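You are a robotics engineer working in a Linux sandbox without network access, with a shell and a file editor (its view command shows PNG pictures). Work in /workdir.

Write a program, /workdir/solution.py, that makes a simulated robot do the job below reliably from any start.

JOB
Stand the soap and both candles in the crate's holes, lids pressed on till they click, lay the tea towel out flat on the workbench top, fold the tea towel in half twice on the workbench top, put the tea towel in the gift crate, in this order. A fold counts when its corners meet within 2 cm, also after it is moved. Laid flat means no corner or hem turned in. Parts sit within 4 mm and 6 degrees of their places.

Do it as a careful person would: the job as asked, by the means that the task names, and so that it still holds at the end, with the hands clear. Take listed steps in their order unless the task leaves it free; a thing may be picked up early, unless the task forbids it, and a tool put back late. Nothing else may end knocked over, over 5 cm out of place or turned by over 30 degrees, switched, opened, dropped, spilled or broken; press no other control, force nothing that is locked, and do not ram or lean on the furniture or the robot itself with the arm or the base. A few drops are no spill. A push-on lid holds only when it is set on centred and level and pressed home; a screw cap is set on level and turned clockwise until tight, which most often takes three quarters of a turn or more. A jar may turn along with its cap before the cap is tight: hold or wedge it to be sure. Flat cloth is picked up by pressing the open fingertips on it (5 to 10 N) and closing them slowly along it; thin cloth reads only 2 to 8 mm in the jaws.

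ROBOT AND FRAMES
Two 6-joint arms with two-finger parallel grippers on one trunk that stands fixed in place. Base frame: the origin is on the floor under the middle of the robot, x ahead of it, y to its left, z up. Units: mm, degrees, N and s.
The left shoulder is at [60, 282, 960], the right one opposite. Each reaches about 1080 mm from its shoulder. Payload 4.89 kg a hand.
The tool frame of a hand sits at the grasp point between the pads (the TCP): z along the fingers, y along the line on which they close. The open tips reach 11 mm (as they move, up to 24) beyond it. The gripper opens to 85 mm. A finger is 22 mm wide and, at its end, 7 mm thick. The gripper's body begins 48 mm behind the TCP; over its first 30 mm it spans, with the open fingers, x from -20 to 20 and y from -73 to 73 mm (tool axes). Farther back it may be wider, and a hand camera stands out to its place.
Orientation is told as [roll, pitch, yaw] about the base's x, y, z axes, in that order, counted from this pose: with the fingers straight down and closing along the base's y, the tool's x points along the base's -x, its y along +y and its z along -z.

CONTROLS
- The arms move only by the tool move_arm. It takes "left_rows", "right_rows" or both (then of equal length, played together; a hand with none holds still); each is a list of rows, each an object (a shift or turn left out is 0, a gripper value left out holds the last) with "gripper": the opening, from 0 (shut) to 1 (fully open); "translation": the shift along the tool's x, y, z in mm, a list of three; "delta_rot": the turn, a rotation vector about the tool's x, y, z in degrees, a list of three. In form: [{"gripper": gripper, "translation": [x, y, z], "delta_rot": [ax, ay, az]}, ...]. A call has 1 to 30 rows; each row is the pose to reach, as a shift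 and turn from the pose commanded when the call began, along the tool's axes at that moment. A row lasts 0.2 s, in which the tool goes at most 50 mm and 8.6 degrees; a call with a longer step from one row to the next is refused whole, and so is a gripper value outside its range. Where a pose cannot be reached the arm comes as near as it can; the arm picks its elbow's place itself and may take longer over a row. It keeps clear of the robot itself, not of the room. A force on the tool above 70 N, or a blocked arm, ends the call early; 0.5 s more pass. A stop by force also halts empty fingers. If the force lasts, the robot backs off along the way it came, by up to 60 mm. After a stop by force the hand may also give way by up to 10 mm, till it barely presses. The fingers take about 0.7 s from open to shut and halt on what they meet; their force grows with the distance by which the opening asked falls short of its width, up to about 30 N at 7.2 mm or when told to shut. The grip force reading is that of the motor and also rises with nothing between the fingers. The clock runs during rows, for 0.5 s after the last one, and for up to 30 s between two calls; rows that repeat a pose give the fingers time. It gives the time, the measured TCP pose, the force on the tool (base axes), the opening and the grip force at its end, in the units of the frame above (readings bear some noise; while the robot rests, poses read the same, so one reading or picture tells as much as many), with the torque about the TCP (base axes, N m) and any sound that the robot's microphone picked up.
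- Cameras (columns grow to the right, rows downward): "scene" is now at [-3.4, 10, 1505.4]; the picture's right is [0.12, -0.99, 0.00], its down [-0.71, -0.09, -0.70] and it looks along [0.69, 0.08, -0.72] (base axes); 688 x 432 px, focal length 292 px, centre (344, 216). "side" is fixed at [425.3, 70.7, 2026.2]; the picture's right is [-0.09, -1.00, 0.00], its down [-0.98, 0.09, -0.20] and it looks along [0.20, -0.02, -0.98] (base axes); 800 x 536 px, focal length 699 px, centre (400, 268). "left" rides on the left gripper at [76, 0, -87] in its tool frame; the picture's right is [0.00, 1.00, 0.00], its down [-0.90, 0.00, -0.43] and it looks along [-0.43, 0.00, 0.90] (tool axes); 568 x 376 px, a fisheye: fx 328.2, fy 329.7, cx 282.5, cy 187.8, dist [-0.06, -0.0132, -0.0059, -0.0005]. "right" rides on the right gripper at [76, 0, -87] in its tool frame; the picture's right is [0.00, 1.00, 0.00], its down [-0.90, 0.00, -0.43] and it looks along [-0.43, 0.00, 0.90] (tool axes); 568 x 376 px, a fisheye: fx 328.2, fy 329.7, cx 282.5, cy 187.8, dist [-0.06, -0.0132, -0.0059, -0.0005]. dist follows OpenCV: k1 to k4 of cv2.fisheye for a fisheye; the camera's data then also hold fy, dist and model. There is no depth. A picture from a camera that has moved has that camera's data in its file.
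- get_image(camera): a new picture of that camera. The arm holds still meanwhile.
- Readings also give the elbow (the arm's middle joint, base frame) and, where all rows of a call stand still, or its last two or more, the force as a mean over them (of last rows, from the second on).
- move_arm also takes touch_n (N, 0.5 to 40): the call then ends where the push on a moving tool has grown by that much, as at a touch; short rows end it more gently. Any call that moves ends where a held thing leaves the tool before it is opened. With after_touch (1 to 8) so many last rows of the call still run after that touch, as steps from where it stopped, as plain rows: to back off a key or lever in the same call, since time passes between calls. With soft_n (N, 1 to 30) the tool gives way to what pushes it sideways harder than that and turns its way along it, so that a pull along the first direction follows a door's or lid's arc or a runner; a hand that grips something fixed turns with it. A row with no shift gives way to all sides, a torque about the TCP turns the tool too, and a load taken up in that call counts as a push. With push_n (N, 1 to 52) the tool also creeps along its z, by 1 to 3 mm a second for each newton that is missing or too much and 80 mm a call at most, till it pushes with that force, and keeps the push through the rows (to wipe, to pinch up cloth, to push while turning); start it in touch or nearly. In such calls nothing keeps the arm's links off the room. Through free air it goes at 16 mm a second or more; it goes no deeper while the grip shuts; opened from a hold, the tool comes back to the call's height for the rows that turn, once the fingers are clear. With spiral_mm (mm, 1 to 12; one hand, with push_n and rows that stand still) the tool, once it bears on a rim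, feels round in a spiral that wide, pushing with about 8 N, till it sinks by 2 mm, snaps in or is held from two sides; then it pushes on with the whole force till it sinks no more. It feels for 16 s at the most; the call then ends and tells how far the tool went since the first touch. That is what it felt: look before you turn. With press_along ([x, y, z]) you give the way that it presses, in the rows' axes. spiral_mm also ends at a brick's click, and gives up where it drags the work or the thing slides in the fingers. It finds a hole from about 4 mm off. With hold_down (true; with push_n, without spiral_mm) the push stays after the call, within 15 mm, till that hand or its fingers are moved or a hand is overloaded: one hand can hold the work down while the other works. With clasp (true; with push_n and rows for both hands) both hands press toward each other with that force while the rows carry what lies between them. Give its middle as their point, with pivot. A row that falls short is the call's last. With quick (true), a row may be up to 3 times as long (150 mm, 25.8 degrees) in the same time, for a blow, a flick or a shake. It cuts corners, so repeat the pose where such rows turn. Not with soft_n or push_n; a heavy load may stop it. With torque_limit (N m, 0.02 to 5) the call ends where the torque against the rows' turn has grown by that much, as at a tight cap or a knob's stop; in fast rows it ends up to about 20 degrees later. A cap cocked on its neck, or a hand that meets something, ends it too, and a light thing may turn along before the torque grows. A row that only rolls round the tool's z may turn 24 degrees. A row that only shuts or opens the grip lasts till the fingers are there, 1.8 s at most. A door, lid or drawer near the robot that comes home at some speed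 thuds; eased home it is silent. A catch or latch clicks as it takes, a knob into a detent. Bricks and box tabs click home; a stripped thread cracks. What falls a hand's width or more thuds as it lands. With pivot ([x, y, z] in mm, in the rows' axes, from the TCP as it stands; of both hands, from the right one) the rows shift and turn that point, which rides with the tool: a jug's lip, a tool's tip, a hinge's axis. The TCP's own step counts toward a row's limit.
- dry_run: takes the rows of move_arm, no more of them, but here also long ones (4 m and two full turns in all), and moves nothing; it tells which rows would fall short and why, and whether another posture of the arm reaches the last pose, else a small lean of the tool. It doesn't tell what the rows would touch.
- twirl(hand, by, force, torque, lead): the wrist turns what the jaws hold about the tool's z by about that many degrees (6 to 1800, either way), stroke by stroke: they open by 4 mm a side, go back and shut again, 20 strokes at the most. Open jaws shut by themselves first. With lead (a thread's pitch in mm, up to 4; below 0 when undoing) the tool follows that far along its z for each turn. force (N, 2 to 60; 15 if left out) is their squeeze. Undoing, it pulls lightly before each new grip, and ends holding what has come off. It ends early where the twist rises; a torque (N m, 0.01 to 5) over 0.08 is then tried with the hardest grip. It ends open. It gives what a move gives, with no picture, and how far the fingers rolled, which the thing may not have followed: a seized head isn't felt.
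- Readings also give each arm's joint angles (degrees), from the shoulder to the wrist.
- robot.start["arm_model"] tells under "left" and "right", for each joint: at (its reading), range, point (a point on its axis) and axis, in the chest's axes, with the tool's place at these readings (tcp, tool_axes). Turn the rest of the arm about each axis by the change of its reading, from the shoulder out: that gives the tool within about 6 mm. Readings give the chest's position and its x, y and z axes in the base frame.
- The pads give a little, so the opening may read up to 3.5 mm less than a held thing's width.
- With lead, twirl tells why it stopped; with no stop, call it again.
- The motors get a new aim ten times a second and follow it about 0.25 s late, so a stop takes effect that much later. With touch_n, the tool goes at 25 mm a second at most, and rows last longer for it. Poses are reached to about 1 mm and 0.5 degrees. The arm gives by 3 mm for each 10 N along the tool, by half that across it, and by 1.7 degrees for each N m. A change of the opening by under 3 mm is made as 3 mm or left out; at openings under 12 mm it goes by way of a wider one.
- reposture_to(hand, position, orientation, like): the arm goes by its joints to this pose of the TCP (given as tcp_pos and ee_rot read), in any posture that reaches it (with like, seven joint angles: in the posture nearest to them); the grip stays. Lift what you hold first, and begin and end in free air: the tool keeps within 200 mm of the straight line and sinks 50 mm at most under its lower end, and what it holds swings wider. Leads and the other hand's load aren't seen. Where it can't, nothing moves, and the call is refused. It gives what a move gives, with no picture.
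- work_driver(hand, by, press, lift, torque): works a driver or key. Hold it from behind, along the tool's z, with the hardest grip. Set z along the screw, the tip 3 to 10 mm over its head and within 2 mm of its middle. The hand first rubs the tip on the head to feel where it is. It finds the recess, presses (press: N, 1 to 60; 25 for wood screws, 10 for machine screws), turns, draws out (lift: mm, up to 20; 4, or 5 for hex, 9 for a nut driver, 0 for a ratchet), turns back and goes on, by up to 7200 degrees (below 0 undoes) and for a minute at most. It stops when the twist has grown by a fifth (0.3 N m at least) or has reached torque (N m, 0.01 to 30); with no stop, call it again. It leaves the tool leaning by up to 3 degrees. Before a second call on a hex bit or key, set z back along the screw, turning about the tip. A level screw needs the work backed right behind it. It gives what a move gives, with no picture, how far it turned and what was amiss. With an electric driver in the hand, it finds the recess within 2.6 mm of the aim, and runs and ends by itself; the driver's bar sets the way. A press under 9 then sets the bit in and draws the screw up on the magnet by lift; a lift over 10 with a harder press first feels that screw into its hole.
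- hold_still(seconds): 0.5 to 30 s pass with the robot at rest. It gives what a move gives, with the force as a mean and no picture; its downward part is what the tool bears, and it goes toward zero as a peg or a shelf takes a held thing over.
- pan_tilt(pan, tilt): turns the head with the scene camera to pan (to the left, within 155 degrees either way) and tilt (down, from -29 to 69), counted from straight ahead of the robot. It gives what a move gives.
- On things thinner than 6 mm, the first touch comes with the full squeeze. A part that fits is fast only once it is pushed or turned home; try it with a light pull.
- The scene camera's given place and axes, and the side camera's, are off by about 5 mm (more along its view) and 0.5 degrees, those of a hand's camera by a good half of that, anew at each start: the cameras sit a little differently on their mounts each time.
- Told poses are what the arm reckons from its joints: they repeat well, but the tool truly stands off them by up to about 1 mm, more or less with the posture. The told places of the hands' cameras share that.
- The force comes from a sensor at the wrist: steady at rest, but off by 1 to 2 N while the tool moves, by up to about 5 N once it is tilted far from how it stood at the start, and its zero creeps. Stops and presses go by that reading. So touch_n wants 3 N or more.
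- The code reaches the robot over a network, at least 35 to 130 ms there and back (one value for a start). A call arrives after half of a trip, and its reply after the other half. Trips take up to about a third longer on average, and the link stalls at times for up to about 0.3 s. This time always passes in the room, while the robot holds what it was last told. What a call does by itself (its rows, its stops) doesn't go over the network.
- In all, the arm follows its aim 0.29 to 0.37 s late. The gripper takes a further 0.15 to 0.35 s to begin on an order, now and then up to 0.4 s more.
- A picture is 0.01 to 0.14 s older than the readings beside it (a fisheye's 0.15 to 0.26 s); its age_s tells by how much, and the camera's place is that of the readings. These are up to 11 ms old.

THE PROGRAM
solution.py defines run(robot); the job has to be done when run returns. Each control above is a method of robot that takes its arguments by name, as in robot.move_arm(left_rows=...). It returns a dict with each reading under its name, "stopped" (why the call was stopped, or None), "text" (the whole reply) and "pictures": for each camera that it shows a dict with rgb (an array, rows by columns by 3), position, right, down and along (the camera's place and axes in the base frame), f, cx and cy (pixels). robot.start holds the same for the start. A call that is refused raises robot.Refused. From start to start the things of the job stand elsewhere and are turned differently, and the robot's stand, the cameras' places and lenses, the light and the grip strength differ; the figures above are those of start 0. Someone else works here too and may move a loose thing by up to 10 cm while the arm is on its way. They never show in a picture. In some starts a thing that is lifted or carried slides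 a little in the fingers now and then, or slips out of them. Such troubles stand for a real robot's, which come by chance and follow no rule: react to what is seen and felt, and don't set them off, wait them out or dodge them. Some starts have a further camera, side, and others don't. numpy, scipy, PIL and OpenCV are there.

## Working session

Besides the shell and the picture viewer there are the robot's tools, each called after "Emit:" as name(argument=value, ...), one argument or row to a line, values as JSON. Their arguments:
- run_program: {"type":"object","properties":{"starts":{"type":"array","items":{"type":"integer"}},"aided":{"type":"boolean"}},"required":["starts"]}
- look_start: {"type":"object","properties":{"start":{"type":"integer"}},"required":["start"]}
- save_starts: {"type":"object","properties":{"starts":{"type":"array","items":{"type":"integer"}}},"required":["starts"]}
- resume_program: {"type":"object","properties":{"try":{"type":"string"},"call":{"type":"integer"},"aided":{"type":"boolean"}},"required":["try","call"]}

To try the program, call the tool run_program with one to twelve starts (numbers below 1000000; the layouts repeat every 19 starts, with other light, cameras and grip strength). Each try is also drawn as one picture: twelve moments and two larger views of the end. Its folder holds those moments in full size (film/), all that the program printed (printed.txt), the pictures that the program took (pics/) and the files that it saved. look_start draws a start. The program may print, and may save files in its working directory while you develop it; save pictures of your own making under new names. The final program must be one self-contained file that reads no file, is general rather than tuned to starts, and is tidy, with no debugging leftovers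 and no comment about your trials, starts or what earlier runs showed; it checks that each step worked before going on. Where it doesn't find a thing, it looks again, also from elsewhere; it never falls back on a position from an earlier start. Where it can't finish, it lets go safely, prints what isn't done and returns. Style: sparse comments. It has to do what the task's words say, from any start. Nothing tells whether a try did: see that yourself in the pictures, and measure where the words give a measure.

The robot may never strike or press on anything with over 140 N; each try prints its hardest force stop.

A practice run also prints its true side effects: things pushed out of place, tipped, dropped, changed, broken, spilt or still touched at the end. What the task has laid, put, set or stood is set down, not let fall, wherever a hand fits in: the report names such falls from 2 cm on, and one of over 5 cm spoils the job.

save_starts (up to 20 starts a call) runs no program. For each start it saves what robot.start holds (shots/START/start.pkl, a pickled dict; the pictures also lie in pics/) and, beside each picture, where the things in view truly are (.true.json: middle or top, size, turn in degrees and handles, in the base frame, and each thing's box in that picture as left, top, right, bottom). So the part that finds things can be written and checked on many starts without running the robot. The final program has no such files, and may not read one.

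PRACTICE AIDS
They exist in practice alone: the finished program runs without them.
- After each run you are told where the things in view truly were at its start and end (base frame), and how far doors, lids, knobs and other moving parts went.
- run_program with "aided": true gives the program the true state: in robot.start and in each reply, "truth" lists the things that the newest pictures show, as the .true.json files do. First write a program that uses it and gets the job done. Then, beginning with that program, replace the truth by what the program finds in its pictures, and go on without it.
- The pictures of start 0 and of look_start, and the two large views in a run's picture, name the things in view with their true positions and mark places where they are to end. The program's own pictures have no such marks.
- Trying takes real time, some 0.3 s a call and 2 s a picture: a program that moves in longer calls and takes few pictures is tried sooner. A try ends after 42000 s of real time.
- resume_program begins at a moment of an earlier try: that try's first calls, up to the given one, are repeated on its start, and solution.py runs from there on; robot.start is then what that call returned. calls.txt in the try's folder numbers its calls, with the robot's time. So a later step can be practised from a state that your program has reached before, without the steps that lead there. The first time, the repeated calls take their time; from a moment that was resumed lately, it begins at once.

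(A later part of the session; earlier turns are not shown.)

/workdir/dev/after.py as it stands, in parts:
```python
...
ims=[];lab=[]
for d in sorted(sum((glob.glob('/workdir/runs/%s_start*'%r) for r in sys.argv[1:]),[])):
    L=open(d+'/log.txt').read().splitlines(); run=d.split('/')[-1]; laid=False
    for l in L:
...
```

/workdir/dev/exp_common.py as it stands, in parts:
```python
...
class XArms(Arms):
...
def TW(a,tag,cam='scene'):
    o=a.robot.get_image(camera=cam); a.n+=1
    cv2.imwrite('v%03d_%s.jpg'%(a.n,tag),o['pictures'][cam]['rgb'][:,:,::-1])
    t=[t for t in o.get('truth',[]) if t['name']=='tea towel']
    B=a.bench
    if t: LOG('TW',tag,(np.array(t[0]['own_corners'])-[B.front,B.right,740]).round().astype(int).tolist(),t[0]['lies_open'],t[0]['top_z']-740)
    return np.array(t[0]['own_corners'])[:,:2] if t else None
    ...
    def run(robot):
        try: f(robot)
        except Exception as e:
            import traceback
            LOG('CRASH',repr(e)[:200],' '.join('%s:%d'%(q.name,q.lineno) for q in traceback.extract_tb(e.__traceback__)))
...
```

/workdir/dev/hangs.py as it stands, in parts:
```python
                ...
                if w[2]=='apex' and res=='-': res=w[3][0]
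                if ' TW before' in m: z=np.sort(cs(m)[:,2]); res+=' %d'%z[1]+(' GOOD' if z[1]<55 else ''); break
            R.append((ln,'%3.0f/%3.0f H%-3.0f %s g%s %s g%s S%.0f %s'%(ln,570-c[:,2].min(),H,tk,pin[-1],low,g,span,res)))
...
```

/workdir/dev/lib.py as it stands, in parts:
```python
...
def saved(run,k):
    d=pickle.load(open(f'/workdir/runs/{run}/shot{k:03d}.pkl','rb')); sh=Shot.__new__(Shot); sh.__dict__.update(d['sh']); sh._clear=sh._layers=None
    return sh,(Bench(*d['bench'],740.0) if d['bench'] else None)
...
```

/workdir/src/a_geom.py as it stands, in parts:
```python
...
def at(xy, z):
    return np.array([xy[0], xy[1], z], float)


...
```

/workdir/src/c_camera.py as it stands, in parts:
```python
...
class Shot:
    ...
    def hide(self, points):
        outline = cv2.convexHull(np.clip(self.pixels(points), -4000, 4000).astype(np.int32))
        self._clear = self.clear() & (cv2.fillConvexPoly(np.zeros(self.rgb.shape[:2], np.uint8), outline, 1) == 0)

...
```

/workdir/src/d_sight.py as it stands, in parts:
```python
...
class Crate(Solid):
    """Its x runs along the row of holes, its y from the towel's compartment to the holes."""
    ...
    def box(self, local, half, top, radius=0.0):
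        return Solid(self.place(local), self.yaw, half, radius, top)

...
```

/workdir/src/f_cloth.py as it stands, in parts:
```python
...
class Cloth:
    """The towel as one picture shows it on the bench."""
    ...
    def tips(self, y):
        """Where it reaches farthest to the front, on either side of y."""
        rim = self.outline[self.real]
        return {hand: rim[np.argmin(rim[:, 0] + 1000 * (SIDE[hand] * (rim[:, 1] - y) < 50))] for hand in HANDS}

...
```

View /workdir/viz/m.png

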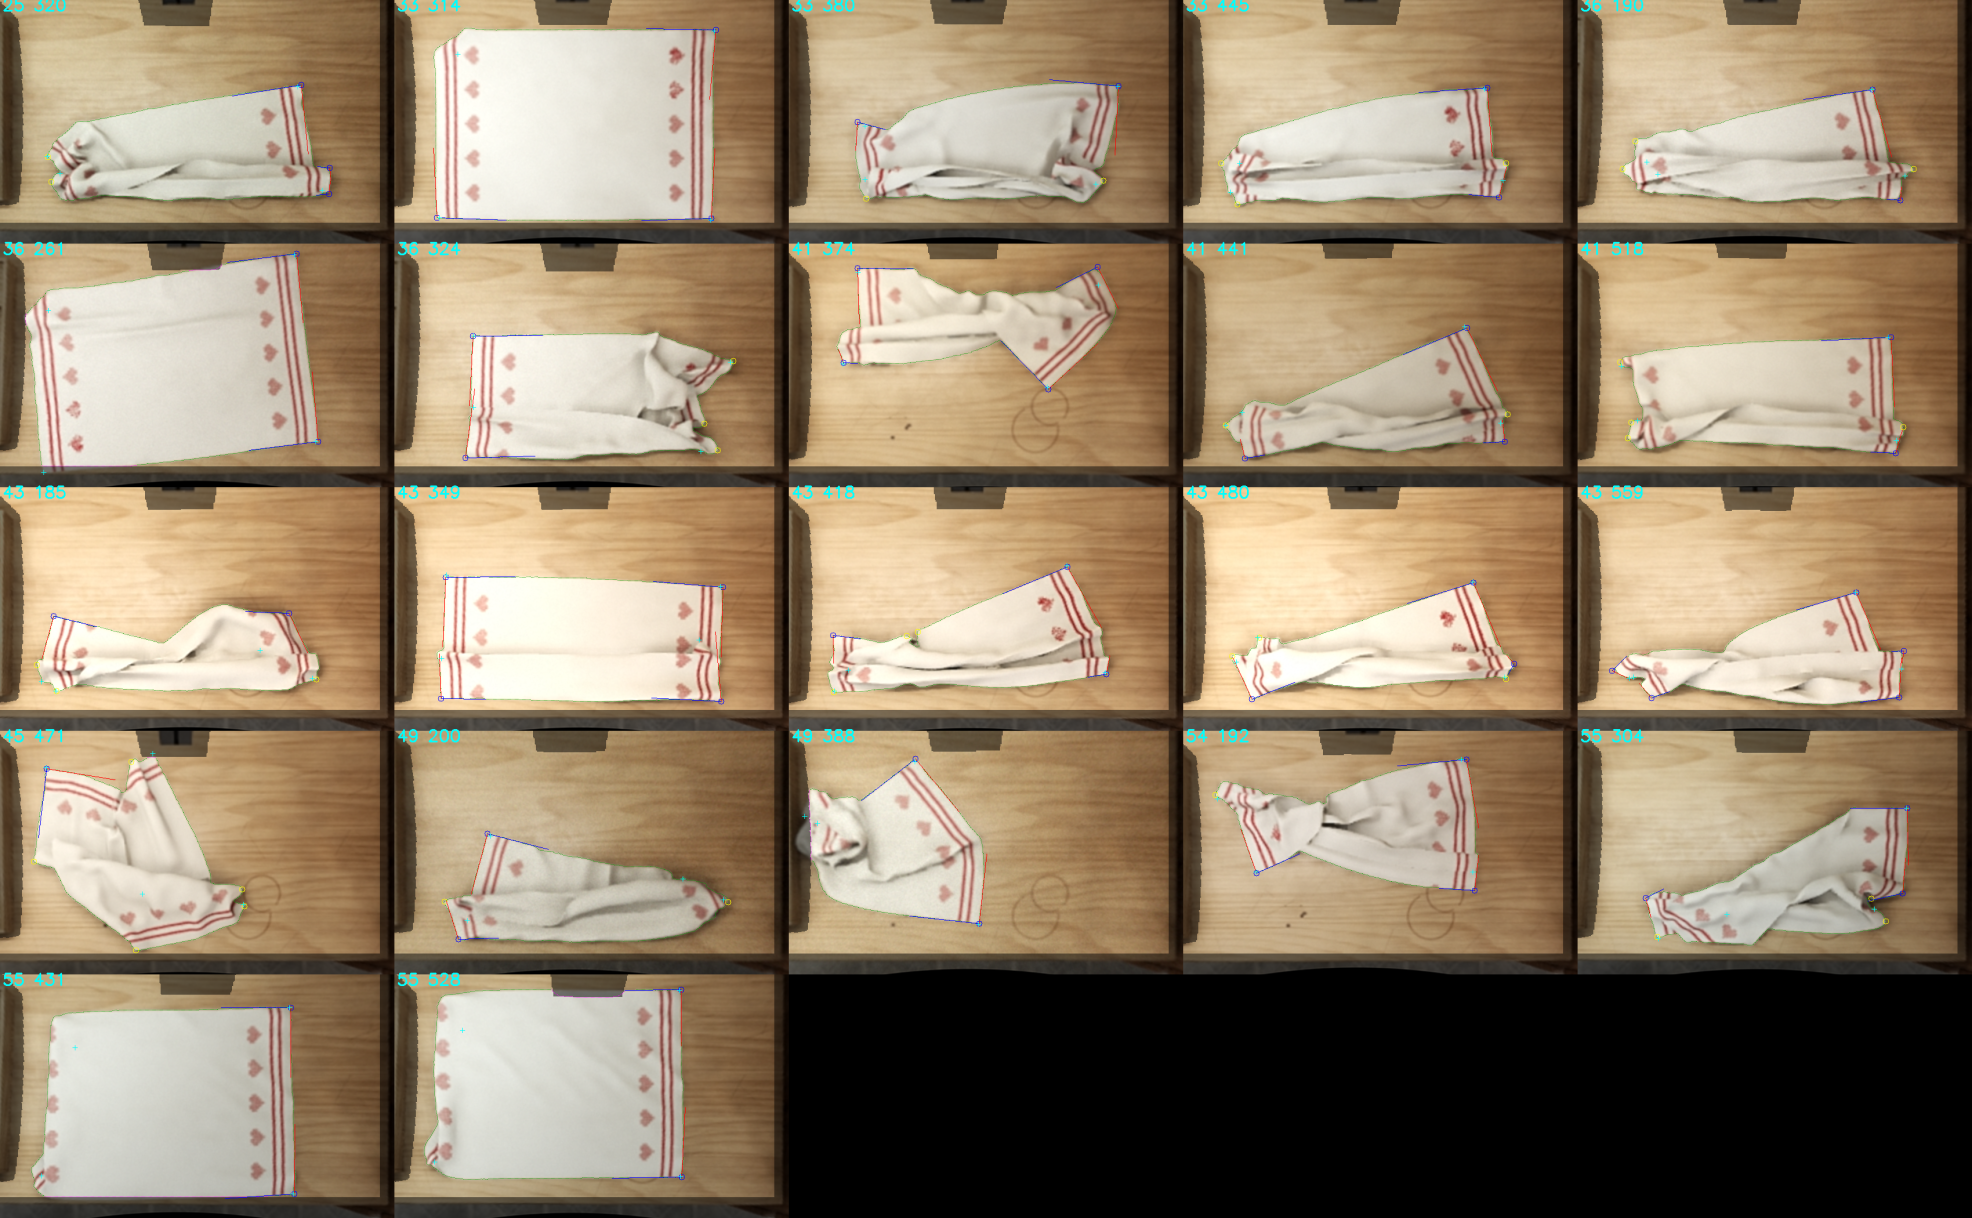

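```bash
cd /workdir; cat > dev/laid.py <<'EOF'
from lib import *
import ast,re
def cs(l): return np.array(ast.literal_eval(l[l.index('[['):l.index(']]')+2]),float)
R=[]
for d in sorted(sum((glob.glob('/workdir/runs/%s_start*'%r) for r in sys.argv[1:]),[])):
    L=open(d+'/log.txt').read().splitlines(); run=d.split('/')[-1]
    for i,l in enumerate(L):
        if ' STATE' in l: st=eval(l.split('STATE ')[1]); crate=Crate(st['crate'][:2],st['crate'][2])
        if ' span ' in l: span=float(l.split()[3])
        if ' TW laid' in l:
            k=int(l.split()[1][1:])-1; sh,B=saved(run,k)
            rim=crate.box((0,0),(160,160),0).rim(40)[0]; sh.hide([at(xy,z) for xy in rim for z in (740,777)])
            cl=Cloth(sh,B); y=min(crate.rim()[0][:,1].min(),B.right+700)-29-max(span,480)/2
            t=cl.tips(y); c=cs(l); res=''
            for m in L[i+1:]:
                if ' apex ' in m and not res: res=m.split()[3][0]
                if ' span ' in m: s2=m.split()[3][:3]
                if ' TW hang' in m or ' TW laid' in m: break
                if ' TW before' in m: z=np.sort(cs(m)[:,2]); res+=' %s %d'%(s2,z[1])+(' GOOD' if z[1]<55 else ''); break
            o=[B.front,y]
            R.append((t['left'][0]-B.front,'%s c%d S%.0f L%s R%s %s'%(run[-2:],k,span,str((t['left']-o).round().astype(int).tolist()).replace(' ',''),str((t['right']-o).round().astype(int).tolist()).replace(' ',''),res)))
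R=[s for _,s in sorted(R)]; h=(len(R)+1)//2
for a,b in zip(R[:h],R[h:]+['']): print('%-56s%s'%(a,b))
EOF
PYTHONPATH=dev:$PYTHONPATH python3 dev/laid.py 064 055
```

```text
43 c594 S442 L[76,153] R[157,-50] l 444 261             45 c430 S492 L[140,50] R[102,-86] l 359 70
41 c308 S459 L[89,198] R[103,-51] l                     46 c142 S537 L[145,119] R[126,-130] l 430 25 GOOD
50 c615 S461 L[96,183] R[168,-51] l 476 157             31 c440 S536 L[145,141] R[160,-90] l 437 78
31 c171 S475 L[96,141] R[209,-51] l 430 171             38 c144 S484 L[145,138] R[131,-105] l 420 29 GOOD
41 c332 S497 L[98,162] R[154,-50] l 473 214             33 c141 S546 L[148,101] R[134,-103] l 415 30 GOOD
32 c150 S544 L[99,94] R[178,-71] l 416 18 GOOD          22 c148 S501 L[148,149] R[150,-93] l 429 22 GOOD
22 c491 S513 L[101,118] R[175,-51] l 464 187            47 c554 S538 L[149,150] R[147,-70] l 444 25 GOOD
45 c539 S559 L[102,112] R[180,-77] l 445 26 GOOD        42 c394 S527 L[150,150] R[84,-120] r 458 88
35 c145 S537 L[104,130] R[126,-108] l 444 23 GOOD       41 c472 S565 L[151,139] R[124,-112] r 441 93
55 c163 S527 L[106,51] R[61,-188] r                     33 c511 S558 L[153,82] R[143,-124] r 449 80
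49 c247 S532 L[107,126] R[176,-133] l 444 92            29 c118 S549 L[154,90] R[85,-104] r 449 25 GOOD
50 c160 S541 L[108,134] R[116,-92] l 440 23 GOOD        54 c429 S554 L[160,148] R[103,-120] r 448 52 GOOD
41 c582 S450 L[113,198] R[159,-50] l 483 170            37 c139 S532 L[162,67] R[74,-109] r 440 20 GOOD
36 c221 S534 L[114,104] R[151,-129] r 427 32 GOOD       55 c183 S543 L[163,51] R[107,-168] r
43 c217 S490 L[118,180] R[147,-165] l 475 96            55 c272 S484 L[164,51] R[112,-65] r 348 191
29 c397 S532 L[118,138] R[158,-98] l 447 39 GOOD        54 c661 S470 L[167,82] R[83,-112] r 424 87
50 c355 S551 L[123,139] R[110,-104] r 446 22 GOOD       47 c149 S476 L[171,173] R[135,-109] l 430 22 GOOD
34 c275 S553 L[125,109] R[186,-138] l 442 24 GOOD       43 c448 S521 L[175,50] R[82,-103] r 442 209
49 c435 S550 L[127,129] R[129,-107] l 444 19 GOOD       36 c158 S526 L[176,169] R[114,-138] r 448 133
41 c135 S502 L[127,129] R[121,-117] l 426 19 GOOD       55 c463 S526 L[177,164] R[95,-139] l 374 34 GOOD
42 c139 S494 L[128,132] R[130,-99] l 412 17 GOOD        33 c413 S484 L[178,141] R[152,-166] r 439 144
55 c372 S562 L[129,119] R[150,-96] l 377 52 GOOD        21 c134 S547 L[179,127] R[162,-100] r 408 92
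55 c559 S582 L[129,106] R[66,-91] r 450 24 GOOD         33 c348 S552 L[179,136] R[162,-134] r 363 100
40 c358 S556 L[130,97] R[118,-100] r 434 34 GOOD        36 c357 S537 L[186,115] R[180,-146] r 442 44 GOOD
40 c148 S527 L[131,129] R[156,-109] l 439 21 GOOD       34 c473 S462 L[189,163] R[260,-70] l 449 227
40 c581 S568 L[131,102] R[117,-98] r 402 26 GOOD        34 c145 S479 L[193,161] R[135,-170] l 422 28 GOOD
55 c339 S430 L[132,229] R[172,-189]                     49 c166 S417 L[202,51] R[209,-50] l 461 188
47 c305 S564 L[132,124] R[127,-88] l 450 20 GOOD        43 c527 S419 L[204,50] R[164,-187] r 444 265
25 c146 S546 L[132,120] R[144,-106] r 427 32 GOOD       25 c351 S532 L[206,50] R[109,-115] r 436 162
45 c154 S510 L[133,135] R[141,-104] l 429 18 GOOD       41 c409 S494 L[207,50] R[117,-155] r 444 240
21 c432 S524 L[133,122] R[109,-99] r 431 70             55 c203 S525 L[208,189] R[100,-144] l
35 c475 S546 L[135,91] R[153,-83] l 399 70              43 c386 S449 L[209,51] R[154,-194] r 452 264
54 c223 S553 L[136,118] R[128,-129] l 441 20 GOOD       54 c150 S511 L[209,50] R[105,-109] r 415 212
51 c150 S540 L[136,95] R[184,-64] l 410 21 GOOD         25 c286 S530 L[241,93] R[206,-118] r 438 104
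36 c292 S545 L[137,84] R[130,-103] r 375 41 GOOD        43 c153 S416 L[248,51] R[191,-188] r 402 276
22 c294 S571 L[140,115] R[124,-85] r 436 28 GOOD        
```

```bash
cd /workdir; wc -l src/*.py; cat dev/full.sh; cat dev/sub.py; cat src/a_geom.py src/b_motion.py
```

```text
    86 src/a_geom.py
   310 src/b_motion.py
   165 src/c_camera.py
   318 src/d_sight.py
   477 src/e_parts.py
   295 src/f_cloth.py
   428 src/g_towel.py
   319 src/h_fold.py
    74 src/z_main.py
  2472 total
#!/bin/bash
# full build with logging: full.sh [extra.py]
cd /workdir; cat $(ls src/[a-z]_*.py) dev/exp_common.py > solution.py
echo 'Arms=XArms; run=guarded(run)' >> solution.py; [ -n "$1" ] && cat $1 >> solution.py; python3 -m py_compile solution.py; date
def sub(path, pairs):
    s=open(path).read()
    for a,b in pairs:
        if isinstance(a,tuple):
            i=s.index(a[0]); j=s.index(a[1],i) if a[1] else len(s); s=s[:i]+b+s[j:]
        else:
            assert s.count(a)==1,(path,a,s.count(a)); s=s.replace(a,b)
    open(path,'w').write(s)
import contextlib
import copy
import dataclasses
import itertools
import math

import cv2
import numpy as np
from scipy import ndimage, optimize
from scipy.spatial.transform import Rotation

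HANDS = ("left", "right")
SIDE = {"left": 1.0, "right": -1.0}
OTHER = {"left": "right", "right": "left"}
UP = np.array([0.0, 0.0, 1.0])
FINGERS_DOWN = np.diag([-1.0, 1.0, -1.0])
FULL_GAP = 85.0
GRIP = 20.0
BENCH_TOP = 740.0
TIME_LIMIT = 1400.0
CAMERA_AT = np.array([76.0, 0.0, -87.0])
CAMERA_AXIS = np.array([-0.4307, 0.0, 0.9025])


class Trouble(Exception):
    """A step did not work."""


def unit(v):
    v = np.asarray(v, float)
    return v / max(np.linalg.norm(v), 1e-9)


def dist(a, b):
    return float(np.linalg.norm(np.asarray(a, float) - np.asarray(b, float)))


def heading(deg):
    return np.array([math.cos(math.radians(deg)), math.sin(math.radians(deg))])


def bearing(v):
    return math.degrees(math.atan2(v[1], v[0]))


def wrap(deg, period=360.0):
    return (deg + period / 2) % period - period / 2


def normal(v):
    return np.array([-v[1], v[0]])


def at(xy, z):
    return np.array([xy[0], xy[1], z], float)


def turned(axis, deg):
    return Rotation.from_rotvec(unit(axis) * math.radians(deg)).as_matrix()


def tool(yaw=0.0, pitch=0.0, roll=0.0):
    """Fingers down; pitch swings them toward heading(yaw), roll to the left of it."""
    return Rotation.from_euler("ZYX", [yaw, -pitch, roll], degrees=True).as_matrix() @ FINGERS_DOWN


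def stood_up(r):
    """The nearest turn of the hand with the fingers straight down."""
    axis = np.cross(r[:, 2], -UP)
    return turned(axis, math.degrees(math.atan2(np.linalg.norm(axis), -r[2, 2]))) @ r


def angle_between(r0, r1):
    return math.degrees(math.acos(np.clip((np.trace(r0.T @ r1) - 1) / 2, -1, 1)))


def tip_reach(gap):
    """How far the fingertips stand beyond the TCP at an opening."""
    return 24.0 - 57.0 * (1 - math.sqrt(1 - (max(gap / 2 - 5.5, 0) / 57.0) ** 2))


def tips_on(point, r, gap):
    """The TCP at which the lowest edge of the fingertips lies on a point."""
    return np.asarray(point, float) - tip_reach(gap) * r[:, 2] + 11 * r[:, 0] * np.clip(r[2, 0] / 0.15, -1, 1)


# ---------------------------------------------------------------- arms

def arm_posture(hand, p, r):
    """For one or many poses: spheres that cover the arm, elbow up; the wrist's roll; whether it gets there."""
    s = SIDE[hand]
    x, y, z = np.moveaxis(r, -1, 0)
    wrist = p - 242.0 * z
    base = np.array([60.0, 420.0 * s, 960.0]) + 0 * wrist
    d = wrist - base
    rho = np.hypot(d[..., :1], d[..., 1:2])
    phi = np.arctan2(d[..., 1:2], d[..., :1]) + s * np.arcsin(134.5 / np.maximum(rho, 135))
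    ahead = np.concatenate([np.cos(phi), np.sin(phi), 0 * phi], -1)
    out = s * np.cross(UP, ahead)
    link = s * np.cross(z, out)
    size = np.linalg.norm(link, axis=-1, keepdims=True)
    link = link / np.maximum(size, 1e-6)
    knuckle = wrist - 100.0 * link
    run, rise = ((knuckle - base) * ahead).sum(-1, keepdims=True), (knuckle - base)[..., 2:]
    c = (run ** 2 + rise ** 2 - 425.0 ** 2 - 392.2 ** 2) / (2 * 425.0 * 392.2)
    lift = np.arctan2(rise, run) + np.arctan2(392.2 * np.sqrt(np.maximum(1 - c ** 2, 0)), 425.0 + 392.2 * c)
    elbow = base + 425.0 * (np.cos(lift) * ahead + np.sin(lift) * UP)
    spin = np.degrees(np.arctan2((np.cross(x, link) * z).sum(-1), -(link * x).sum(-1)))
    links = [(base - 138 * out, elbow - 138 * out, 62, 9), (elbow - 158 * out, elbow - 7 * out, 65, 4),
             (elbow - 7 * out, knuckle + 127 * out, 45, 14), (knuckle + 148 * out, knuckle, 53, 6),
             (knuckle - 15 * link, wrist, 48, 5), (wrist - 15 * z, p - 130 * z, 46, 5),
             (p - 92 * z - 40 * y, p - 92 * z + 40 * y, 32, 5), (p - 62 * z - 52 * y, p - 62 * z + 52 * y, 21, 8),
             (p - 108 * z + 40 * x, p - 100 * z + 84 * x, 25, 4)]
    centres = np.concatenate([np.linspace(a, b, n, axis=-2) for a, b, _, n in links], -2)
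    radii = np.concatenate([np.full(n, float(radius)) for _, _, radius, n in links])
    reached = ((rho > 170) & (size > 0.25) & (c > -0.9) & (c < 0.95))[..., 0] & (abs(spin) < 168)
    return centres, radii, spin, reached


def apart(centres, radii, others):
    """Least distance between two arms, from the middle of the forearms on."""
    centres, radii, others = centres[..., 19:, :], radii[19:], others[19:]
    squares = ((centres ** 2).sum(-1)[..., None] + (others ** 2).sum(-1) - 2 * centres @ others.T).clip(0)
    return (np.sqrt(squares) - radii[:, None] - radii).min((-1, -2)) - 15


class Bench:
    """The workbench and the furniture around it, as boxes along the base's axes."""

    DEPTH, WIDTH = 459.0, 1180.0

    def __init__(self, front, right, top):
        self.front, self.right, self.top = front, right, top
        self.back, self.left = front + self.DEPTH, right + self.WIDTH
        self.ledge = front + 368
        f, r, l, z = front, right, self.left, top
        self.boxes = np.array([
            [f - 8, r - 10, z - 40, f + 600, l + 10, z],
            [f - 54, r - 900, 0, f + 600, r - 25, 2200],
            [f - 85, r - 900, 0, f, r - 150, 2200],
            [f - 50, l + 12, 0, f + 600, l + 130, 2400],
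            [f + 368, r + 125, z, f + 600, l - 125, z + 115],
            [f + 390, r, z, f + 600, l, z + 230],
            [f + 420, r, z, f + 600, l, 2400],
            [f + 288, r + 80, z + 505, f + 600, l - 80, z + 900]])
        self.loose = []

    def gap(self, centres, radii):
        squares = np.inf
        for box in self.boxes:
            outside = np.maximum(np.maximum(box[:3] - centres, centres - box[3:]), 0)
            squares = np.minimum(squares, np.einsum("...i,...i", outside, outside))
        gaps = np.sqrt(squares)
        low = centres[..., 2] < self.top + 180
        for solid in self.loose if low.any() else ():
            gaps[low] = np.minimum(gaps[low], solid.gap(centres[low]))
        return (gaps - radii).min(-1)


class Arms:
    """Moves the hands to poses in the base frame and keeps the arms off the furniture."""

    def __init__(self, robot):
        self.robot = robot
        self.state = robot.start
        self.bench = None
        self.mounts = {}
        self.clicks = 0

    def call(self, name, **arguments):
        try:
            self.state = getattr(self.robot, name)(**arguments)
        except self.robot.Refused as refusal:
            raise Trouble(f"{name} was refused: {refusal}") from refusal
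        self.clicks += any(sound in str(self.state.get("heard")) for sound in ("snap", "click"))
        return self.state

    def pos(self, hand):
        return np.array(self.state[hand + "_tcp_pos"], float)

    def rot(self, hand):
        return Rotation.from_euler("xyz", self.state[hand + "_ee_rot"], degrees=True).as_matrix() @ FINGERS_DOWN

    def pose(self, hand):
        return self.pos(hand), self.rot(hand)

    def gap(self, hand):
        return float(self.state[hand + "_finger_gap"])

    def force(self, hand):
        return np.array(self.state[hand + "_wrist_force"], float)

    def room(self, hand, p, r, other=None):
        """For one or many poses: the arm's distance from the furniture, and from the other arm at its pose."""
        centres, radii, _, reached = arm_posture(hand, p, r)
        least = self.bench.gap(centres, radii)
        if other is not None:
            least = np.minimum(least, apart(centres, radii, arm_posture(OTHER[hand], *other[:2])[0]))
        return np.where(reached, least, -1000.0)

    def clearance(self, poses):
        return min(float(self.room(hand, np.asarray(p, float), r, poses.get(OTHER[hand], self.pose(OTHER[hand]))))
                   for hand, (p, r, *_) in poses.items())

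    def plan(self, waypoints, step=45.0, swing=8.0, start=None):
        """Rows of poses through waypoints, each a dict of hand: (position, rotation[, gap])."""
        hands = {hand for w in waypoints for hand in w}
        now = {hand: (start[hand][:2] if start and hand in start else self.pose(hand)) for hand in hands}
        rows = []
        for w in waypoints:
            legs = {}
            for hand in hands:
                p0, r0 = now[hand]
                p1, r1, *gap = w.get(hand, now[hand])
                legs[hand] = (p0, np.asarray(p1, float), r0, *self.swing_and_spin(hand, p0, r0, p1, r1), gap)
                now[hand] = (np.asarray(p1, float), r1)
            n = max(max(dist(p0, p1) / step, math.hypot(np.linalg.norm(lean), spin) / swing)
                    for p0, p1, _, lean, spin, _ in legs.values())
            n = max(1, math.ceil(n))
            for f in np.arange(1, n + 1) / n:
                rows.append({hand: (p0 + f * (p1 - p0),
                                    Rotation.from_rotvec(f * lean, degrees=True).as_matrix() @ r0
                                    @ turned(UP, f * spin), *gap)
                             for hand, (p0, p1, r0, lean, spin, gap) in legs.items()})
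        return rows

    @staticmethod
    def swing_and_spin(hand, p0, r0, p1, r1):
        """Splits a turn into a lean of the fingers and a roll that stays in the wrist's range."""
        axis = np.cross(r0[:, 2], r1[:, 2])
        lean = unit(axis) * math.degrees(math.atan2(np.linalg.norm(axis), r0[:, 2] @ r1[:, 2]))
        rest = (Rotation.from_rotvec(lean, degrees=True).as_matrix() @ r0).T @ r1
        spin = math.degrees(math.atan2(rest[1, 0], rest[0, 0]))
        needed = arm_posture(hand, np.asarray(p1, float), r1)[2] - arm_posture(hand, p0, r0)[2]
        return lean, spin + 360 * round((needed - spin) / 360)

    def bend(self, rows, free_end=False):
        """Leans and turns the hands about their fingertips, as little as keeps the arms clear; None if nothing does."""
        start = {hand: self.pose(hand) for hand in rows[0]}
        rows = [dict(row) for row in (start, *rows) for _ in range(2)]
        for hand in sorted(start, reverse=True):
            others = [self.pose(OTHER[hand]) if len(start) == 1 else row["right"] if hand == "left" else None
                      for row in rows]
            least = min(11.0, self.clearance({hand: start[hand]}) - 1)
            if not free_end:
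                least = min(least, max(self.room(hand, *rows[-1][hand][:2], others[-1]) - 1, 0.0))
            for beam in (100, 900):
                path = self.lean_along(hand, [row[hand] for row in rows], others, least, beam, free_end)
                if path:
                    break
            else:
                return None
            for row, pose in zip(rows, path):
                row[hand] = (*pose, *row[hand][2:])
        return [row for last, row in zip([start, *rows], rows)
                if any(dist(last[hand][0], row[hand][0]) + angle_between(last[hand][1], row[hand][1]) > 0.1
                       for hand in row)] or rows[-1:]

    def lean_along(self, hand, poses, others, least, beam, free_end):
        """The cheapest walk over a lattice of leans and turns, a step at the most from pose to pose."""
        shape, spacing = (15, 15, 7), np.array([8.0, 8.0, 15.0])
        cells = np.indices(shape).reshape(3, -1).T - np.array(shape) // 2
        turns = (Rotation.from_rotvec(cells * spacing * [1, 1, 0], degrees=True)
                 * Rotation.from_rotvec(cells * spacing * [0, 0, 1], degrees=True)).as_matrix()
        effort = np.linalg.norm(cells * spacing, axis=1)
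        change = 14.0 * abs(np.indices((3, 3, 3)) - 1).sum(0)

        def leaned(pose, k):
            r = turns[k] @ pose[1]
            return pose[0] + GRIP * (pose[1][:, 2] - r[..., 2]), r

        totals = [np.where(effort == 0, 0.0, 1e9)]
        for pose, other in zip(poses, others):
            cost = effort + ndimage.grey_erosion(totals[-1].reshape(shape), structure=-change, mode="nearest").ravel()
            tried = np.argsort(cost)[:min(beam, (cost < 1e9).sum())]
            room = self.room(hand, *leaned(pose, tried), other)
            if not (room >= least).any():
                return None
            totals.append(np.full(len(cells), 1e9))
            totals[-1][tried] = np.where(room >= least, cost[tried] + 3 * (25 - room.clip(0, 25)), 1e9)
        k = np.argmin(totals[-1] if free_end else effort)
        if totals[-1][k] >= 1e9:
            return None
        path = []
        for pose, total in zip(poses[::-1], totals[-2::-1]):
            path.append(leaned(pose, k))
            steps = abs(cells - cells[k])
            k = np.argmin(np.where(steps.max(1) <= 1, total + 14.0 * steps.sum(1), np.inf))
        return path[::-1]

    def play(self, rows, **options):
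        """Plays rows of poses; returns why they were stopped, if they were."""
        for first in range(0, len(rows), 30):
            arguments = {}
            for hand in rows[0]:
                p0, r0 = self.pose(hand)
                arguments[hand + "_rows"] = []
                for row in rows[first:first + 30]:
                    p, r, *gap = row[hand]
                    entry = {"translation": (r0.T @ (p - p0)).tolist(),
                             "delta_rot": Rotation.from_matrix(r0.T @ r).as_rotvec(degrees=True).tolist()}
                    if gap:
                        entry["gripper"] = min(1.0, gap[0] / FULL_GAP)
                    arguments[hand + "_rows"].append(entry)
            stopped = self.call("move_arm", **arguments, **options)["stopped"]
            if stopped:
                return stopped
            last = rows[first:first + 30][-1]
            if "push_n" not in options and any(dist(self.pos(hand), pose[0]) > 15 for hand, pose in last.items()):
                LOG("SHORT", [(self.pos(hand) - pose[0]).round().tolist() for hand, pose in last.items()], self.state["text"][-300:].replace("\n", " "))
                return "the arm fell short"
        return None

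    def is_clear(self, rows, margin):
        ends = [self.clearance(poses) for poses in ({hand: self.pose(hand) for hand in rows[0]}, rows[-1])]
        least = min(margin, ends[0] - 1, max(ends[1] - 1, 0.0))
        return all(self.clearance(row) >= least for row in rows)

    def move(self, *waypoints, step=45.0, swing=8.0, settle=0, **options):
        rows = self.plan(waypoints, step, swing)
        if not self.is_clear(rows, 2.0):
            raise Trouble("the way is not clear")
        return self.play(rows + rows[-1:] * settle, **options)

    def route(self, goal, step=45.0):
        """Rows through free air to the poses, if need be by way of the open space over the bench's front."""
        bench = self.bench
        detours = [[]]
        for back, height, upright in ((130, 200, False), (130, 260, True), (20, 300, True), (-90, 330, True)):
            legs = []
            for poses in ({hand: self.pose(hand) for hand in goal}, goal):
                legs.append({hand: ([min(p[0], bench.front + back), max(p[1], bench.right + 130) if upright else p[1],
                                     max(p[2], bench.top + height)], stood_up(r) if upright else r)
                             for hand, (p, r, *_) in poses.items()})
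            detours += [legs[:1], legs[1:], legs]
        for margin in (16.0, 9.0):
            for detour in detours:
                rows = self.plan([*detour, goal], step)
                if self.is_clear(rows, margin):
                    return rows
        for detour in detours[0], detours[3]:
            rows = self.bend(self.plan([*detour, goal], step)) if self.clearance(goal) > 0 else None
            if rows is not None:
                return self.plan(rows, step)
        return None

    def travel(self, goal, step=45.0, settle=0):
        rows = self.route(goal, step)
        if rows is None:
            raise Trouble("no clear way was found")
        stopped = self.play(rows + rows[-1:] * settle)
        if stopped:
            raise Trouble(stopped)

    def lower(self, hand, by, touch, step=4.0, **options):
        """Straight down, till the hand meets something; tells whether it did."""
        p, r = self.pose(hand)
        return self.play(self.plan([{hand: (p - by * UP, r)}], step), touch_n=touch, **options) is not None

    def press(self, hand, force, rows=6, **options):
        self.call("move_arm", **{hand + "_rows": [{}] * rows}, push_n=force,
                  press_along=(self.rot(hand).T @ -UP).tolist(), **options)

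    def rise(self, hand, by, step=30.0):
        """Up, and toward the robot where the ledge is in the way."""
        p, r = self.pose(hand)
        for back in (0.0, 0.3, 0.7):
            rows = self.plan([{hand: (p + [-back * by, 0, by], r)}], step)
            if self.is_clear(rows, 2.0) and self.clearance(rows[-1]) > 0:
                return self.play(rows)
        return self.play(self.plan([{hand: (p - by * r[:, 2], r)}], step))

    def fingers(self, gaps, **options):
        """Plays finger openings, a list for each hand, with the hands where they are."""
        return self.call("move_arm", **{hand + "_rows": [{"gripper": min(1.0, float(g) / FULL_GAP)} for g in gs]
                                        for hand, gs in gaps.items()}, **options)["stopped"]

    def shot(self, camera):
        data = self.robot.get_image(camera=camera)["pictures"][camera]
        return Shot(data, {hand: self.pose(hand) for hand in HANDS}, {hand: self.gap(hand) for hand in HANDS},
                    camera if camera in HANDS else None, self.mounts.get(camera))

    def look(self, hand, target, away, yaw=0.0, spread=45, gap=FULL_GAP, side=UP):
        """A picture of a point from that far away, from as nearly that side as the room allows."""
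        sight = turned([0, 1, 0], 13 if gap < 40 else 0) @ CAMERA_AXIS
        turns = [(tool(yaw + dy, pitch, roll), abs(dy)) for dy in range(-spread, spread + 1, 15)
                 for pitch in (-22, -11, -2, 8, 18, 28) for roll in (0, -12, 12, -24, 24, -36, 36)]
        turns.sort(key=lambda turn: math.degrees(math.acos(-0.999 * unit(side) @ turn[0] @ sight)) + 0.3 * turn[1])
        for r, _ in turns:
            p = np.asarray(target, float) - r @ (CAMERA_AT + away * sight)
            if self.clearance({hand: (p, r)}) > 16 and self.route({hand: (p, r)}) is not None:
                self.travel({hand: (p, r, gap)}, settle=3 if abs(gap - self.gap(hand)) < 5 else 5)
                return self.shot(hand)
        return None
```

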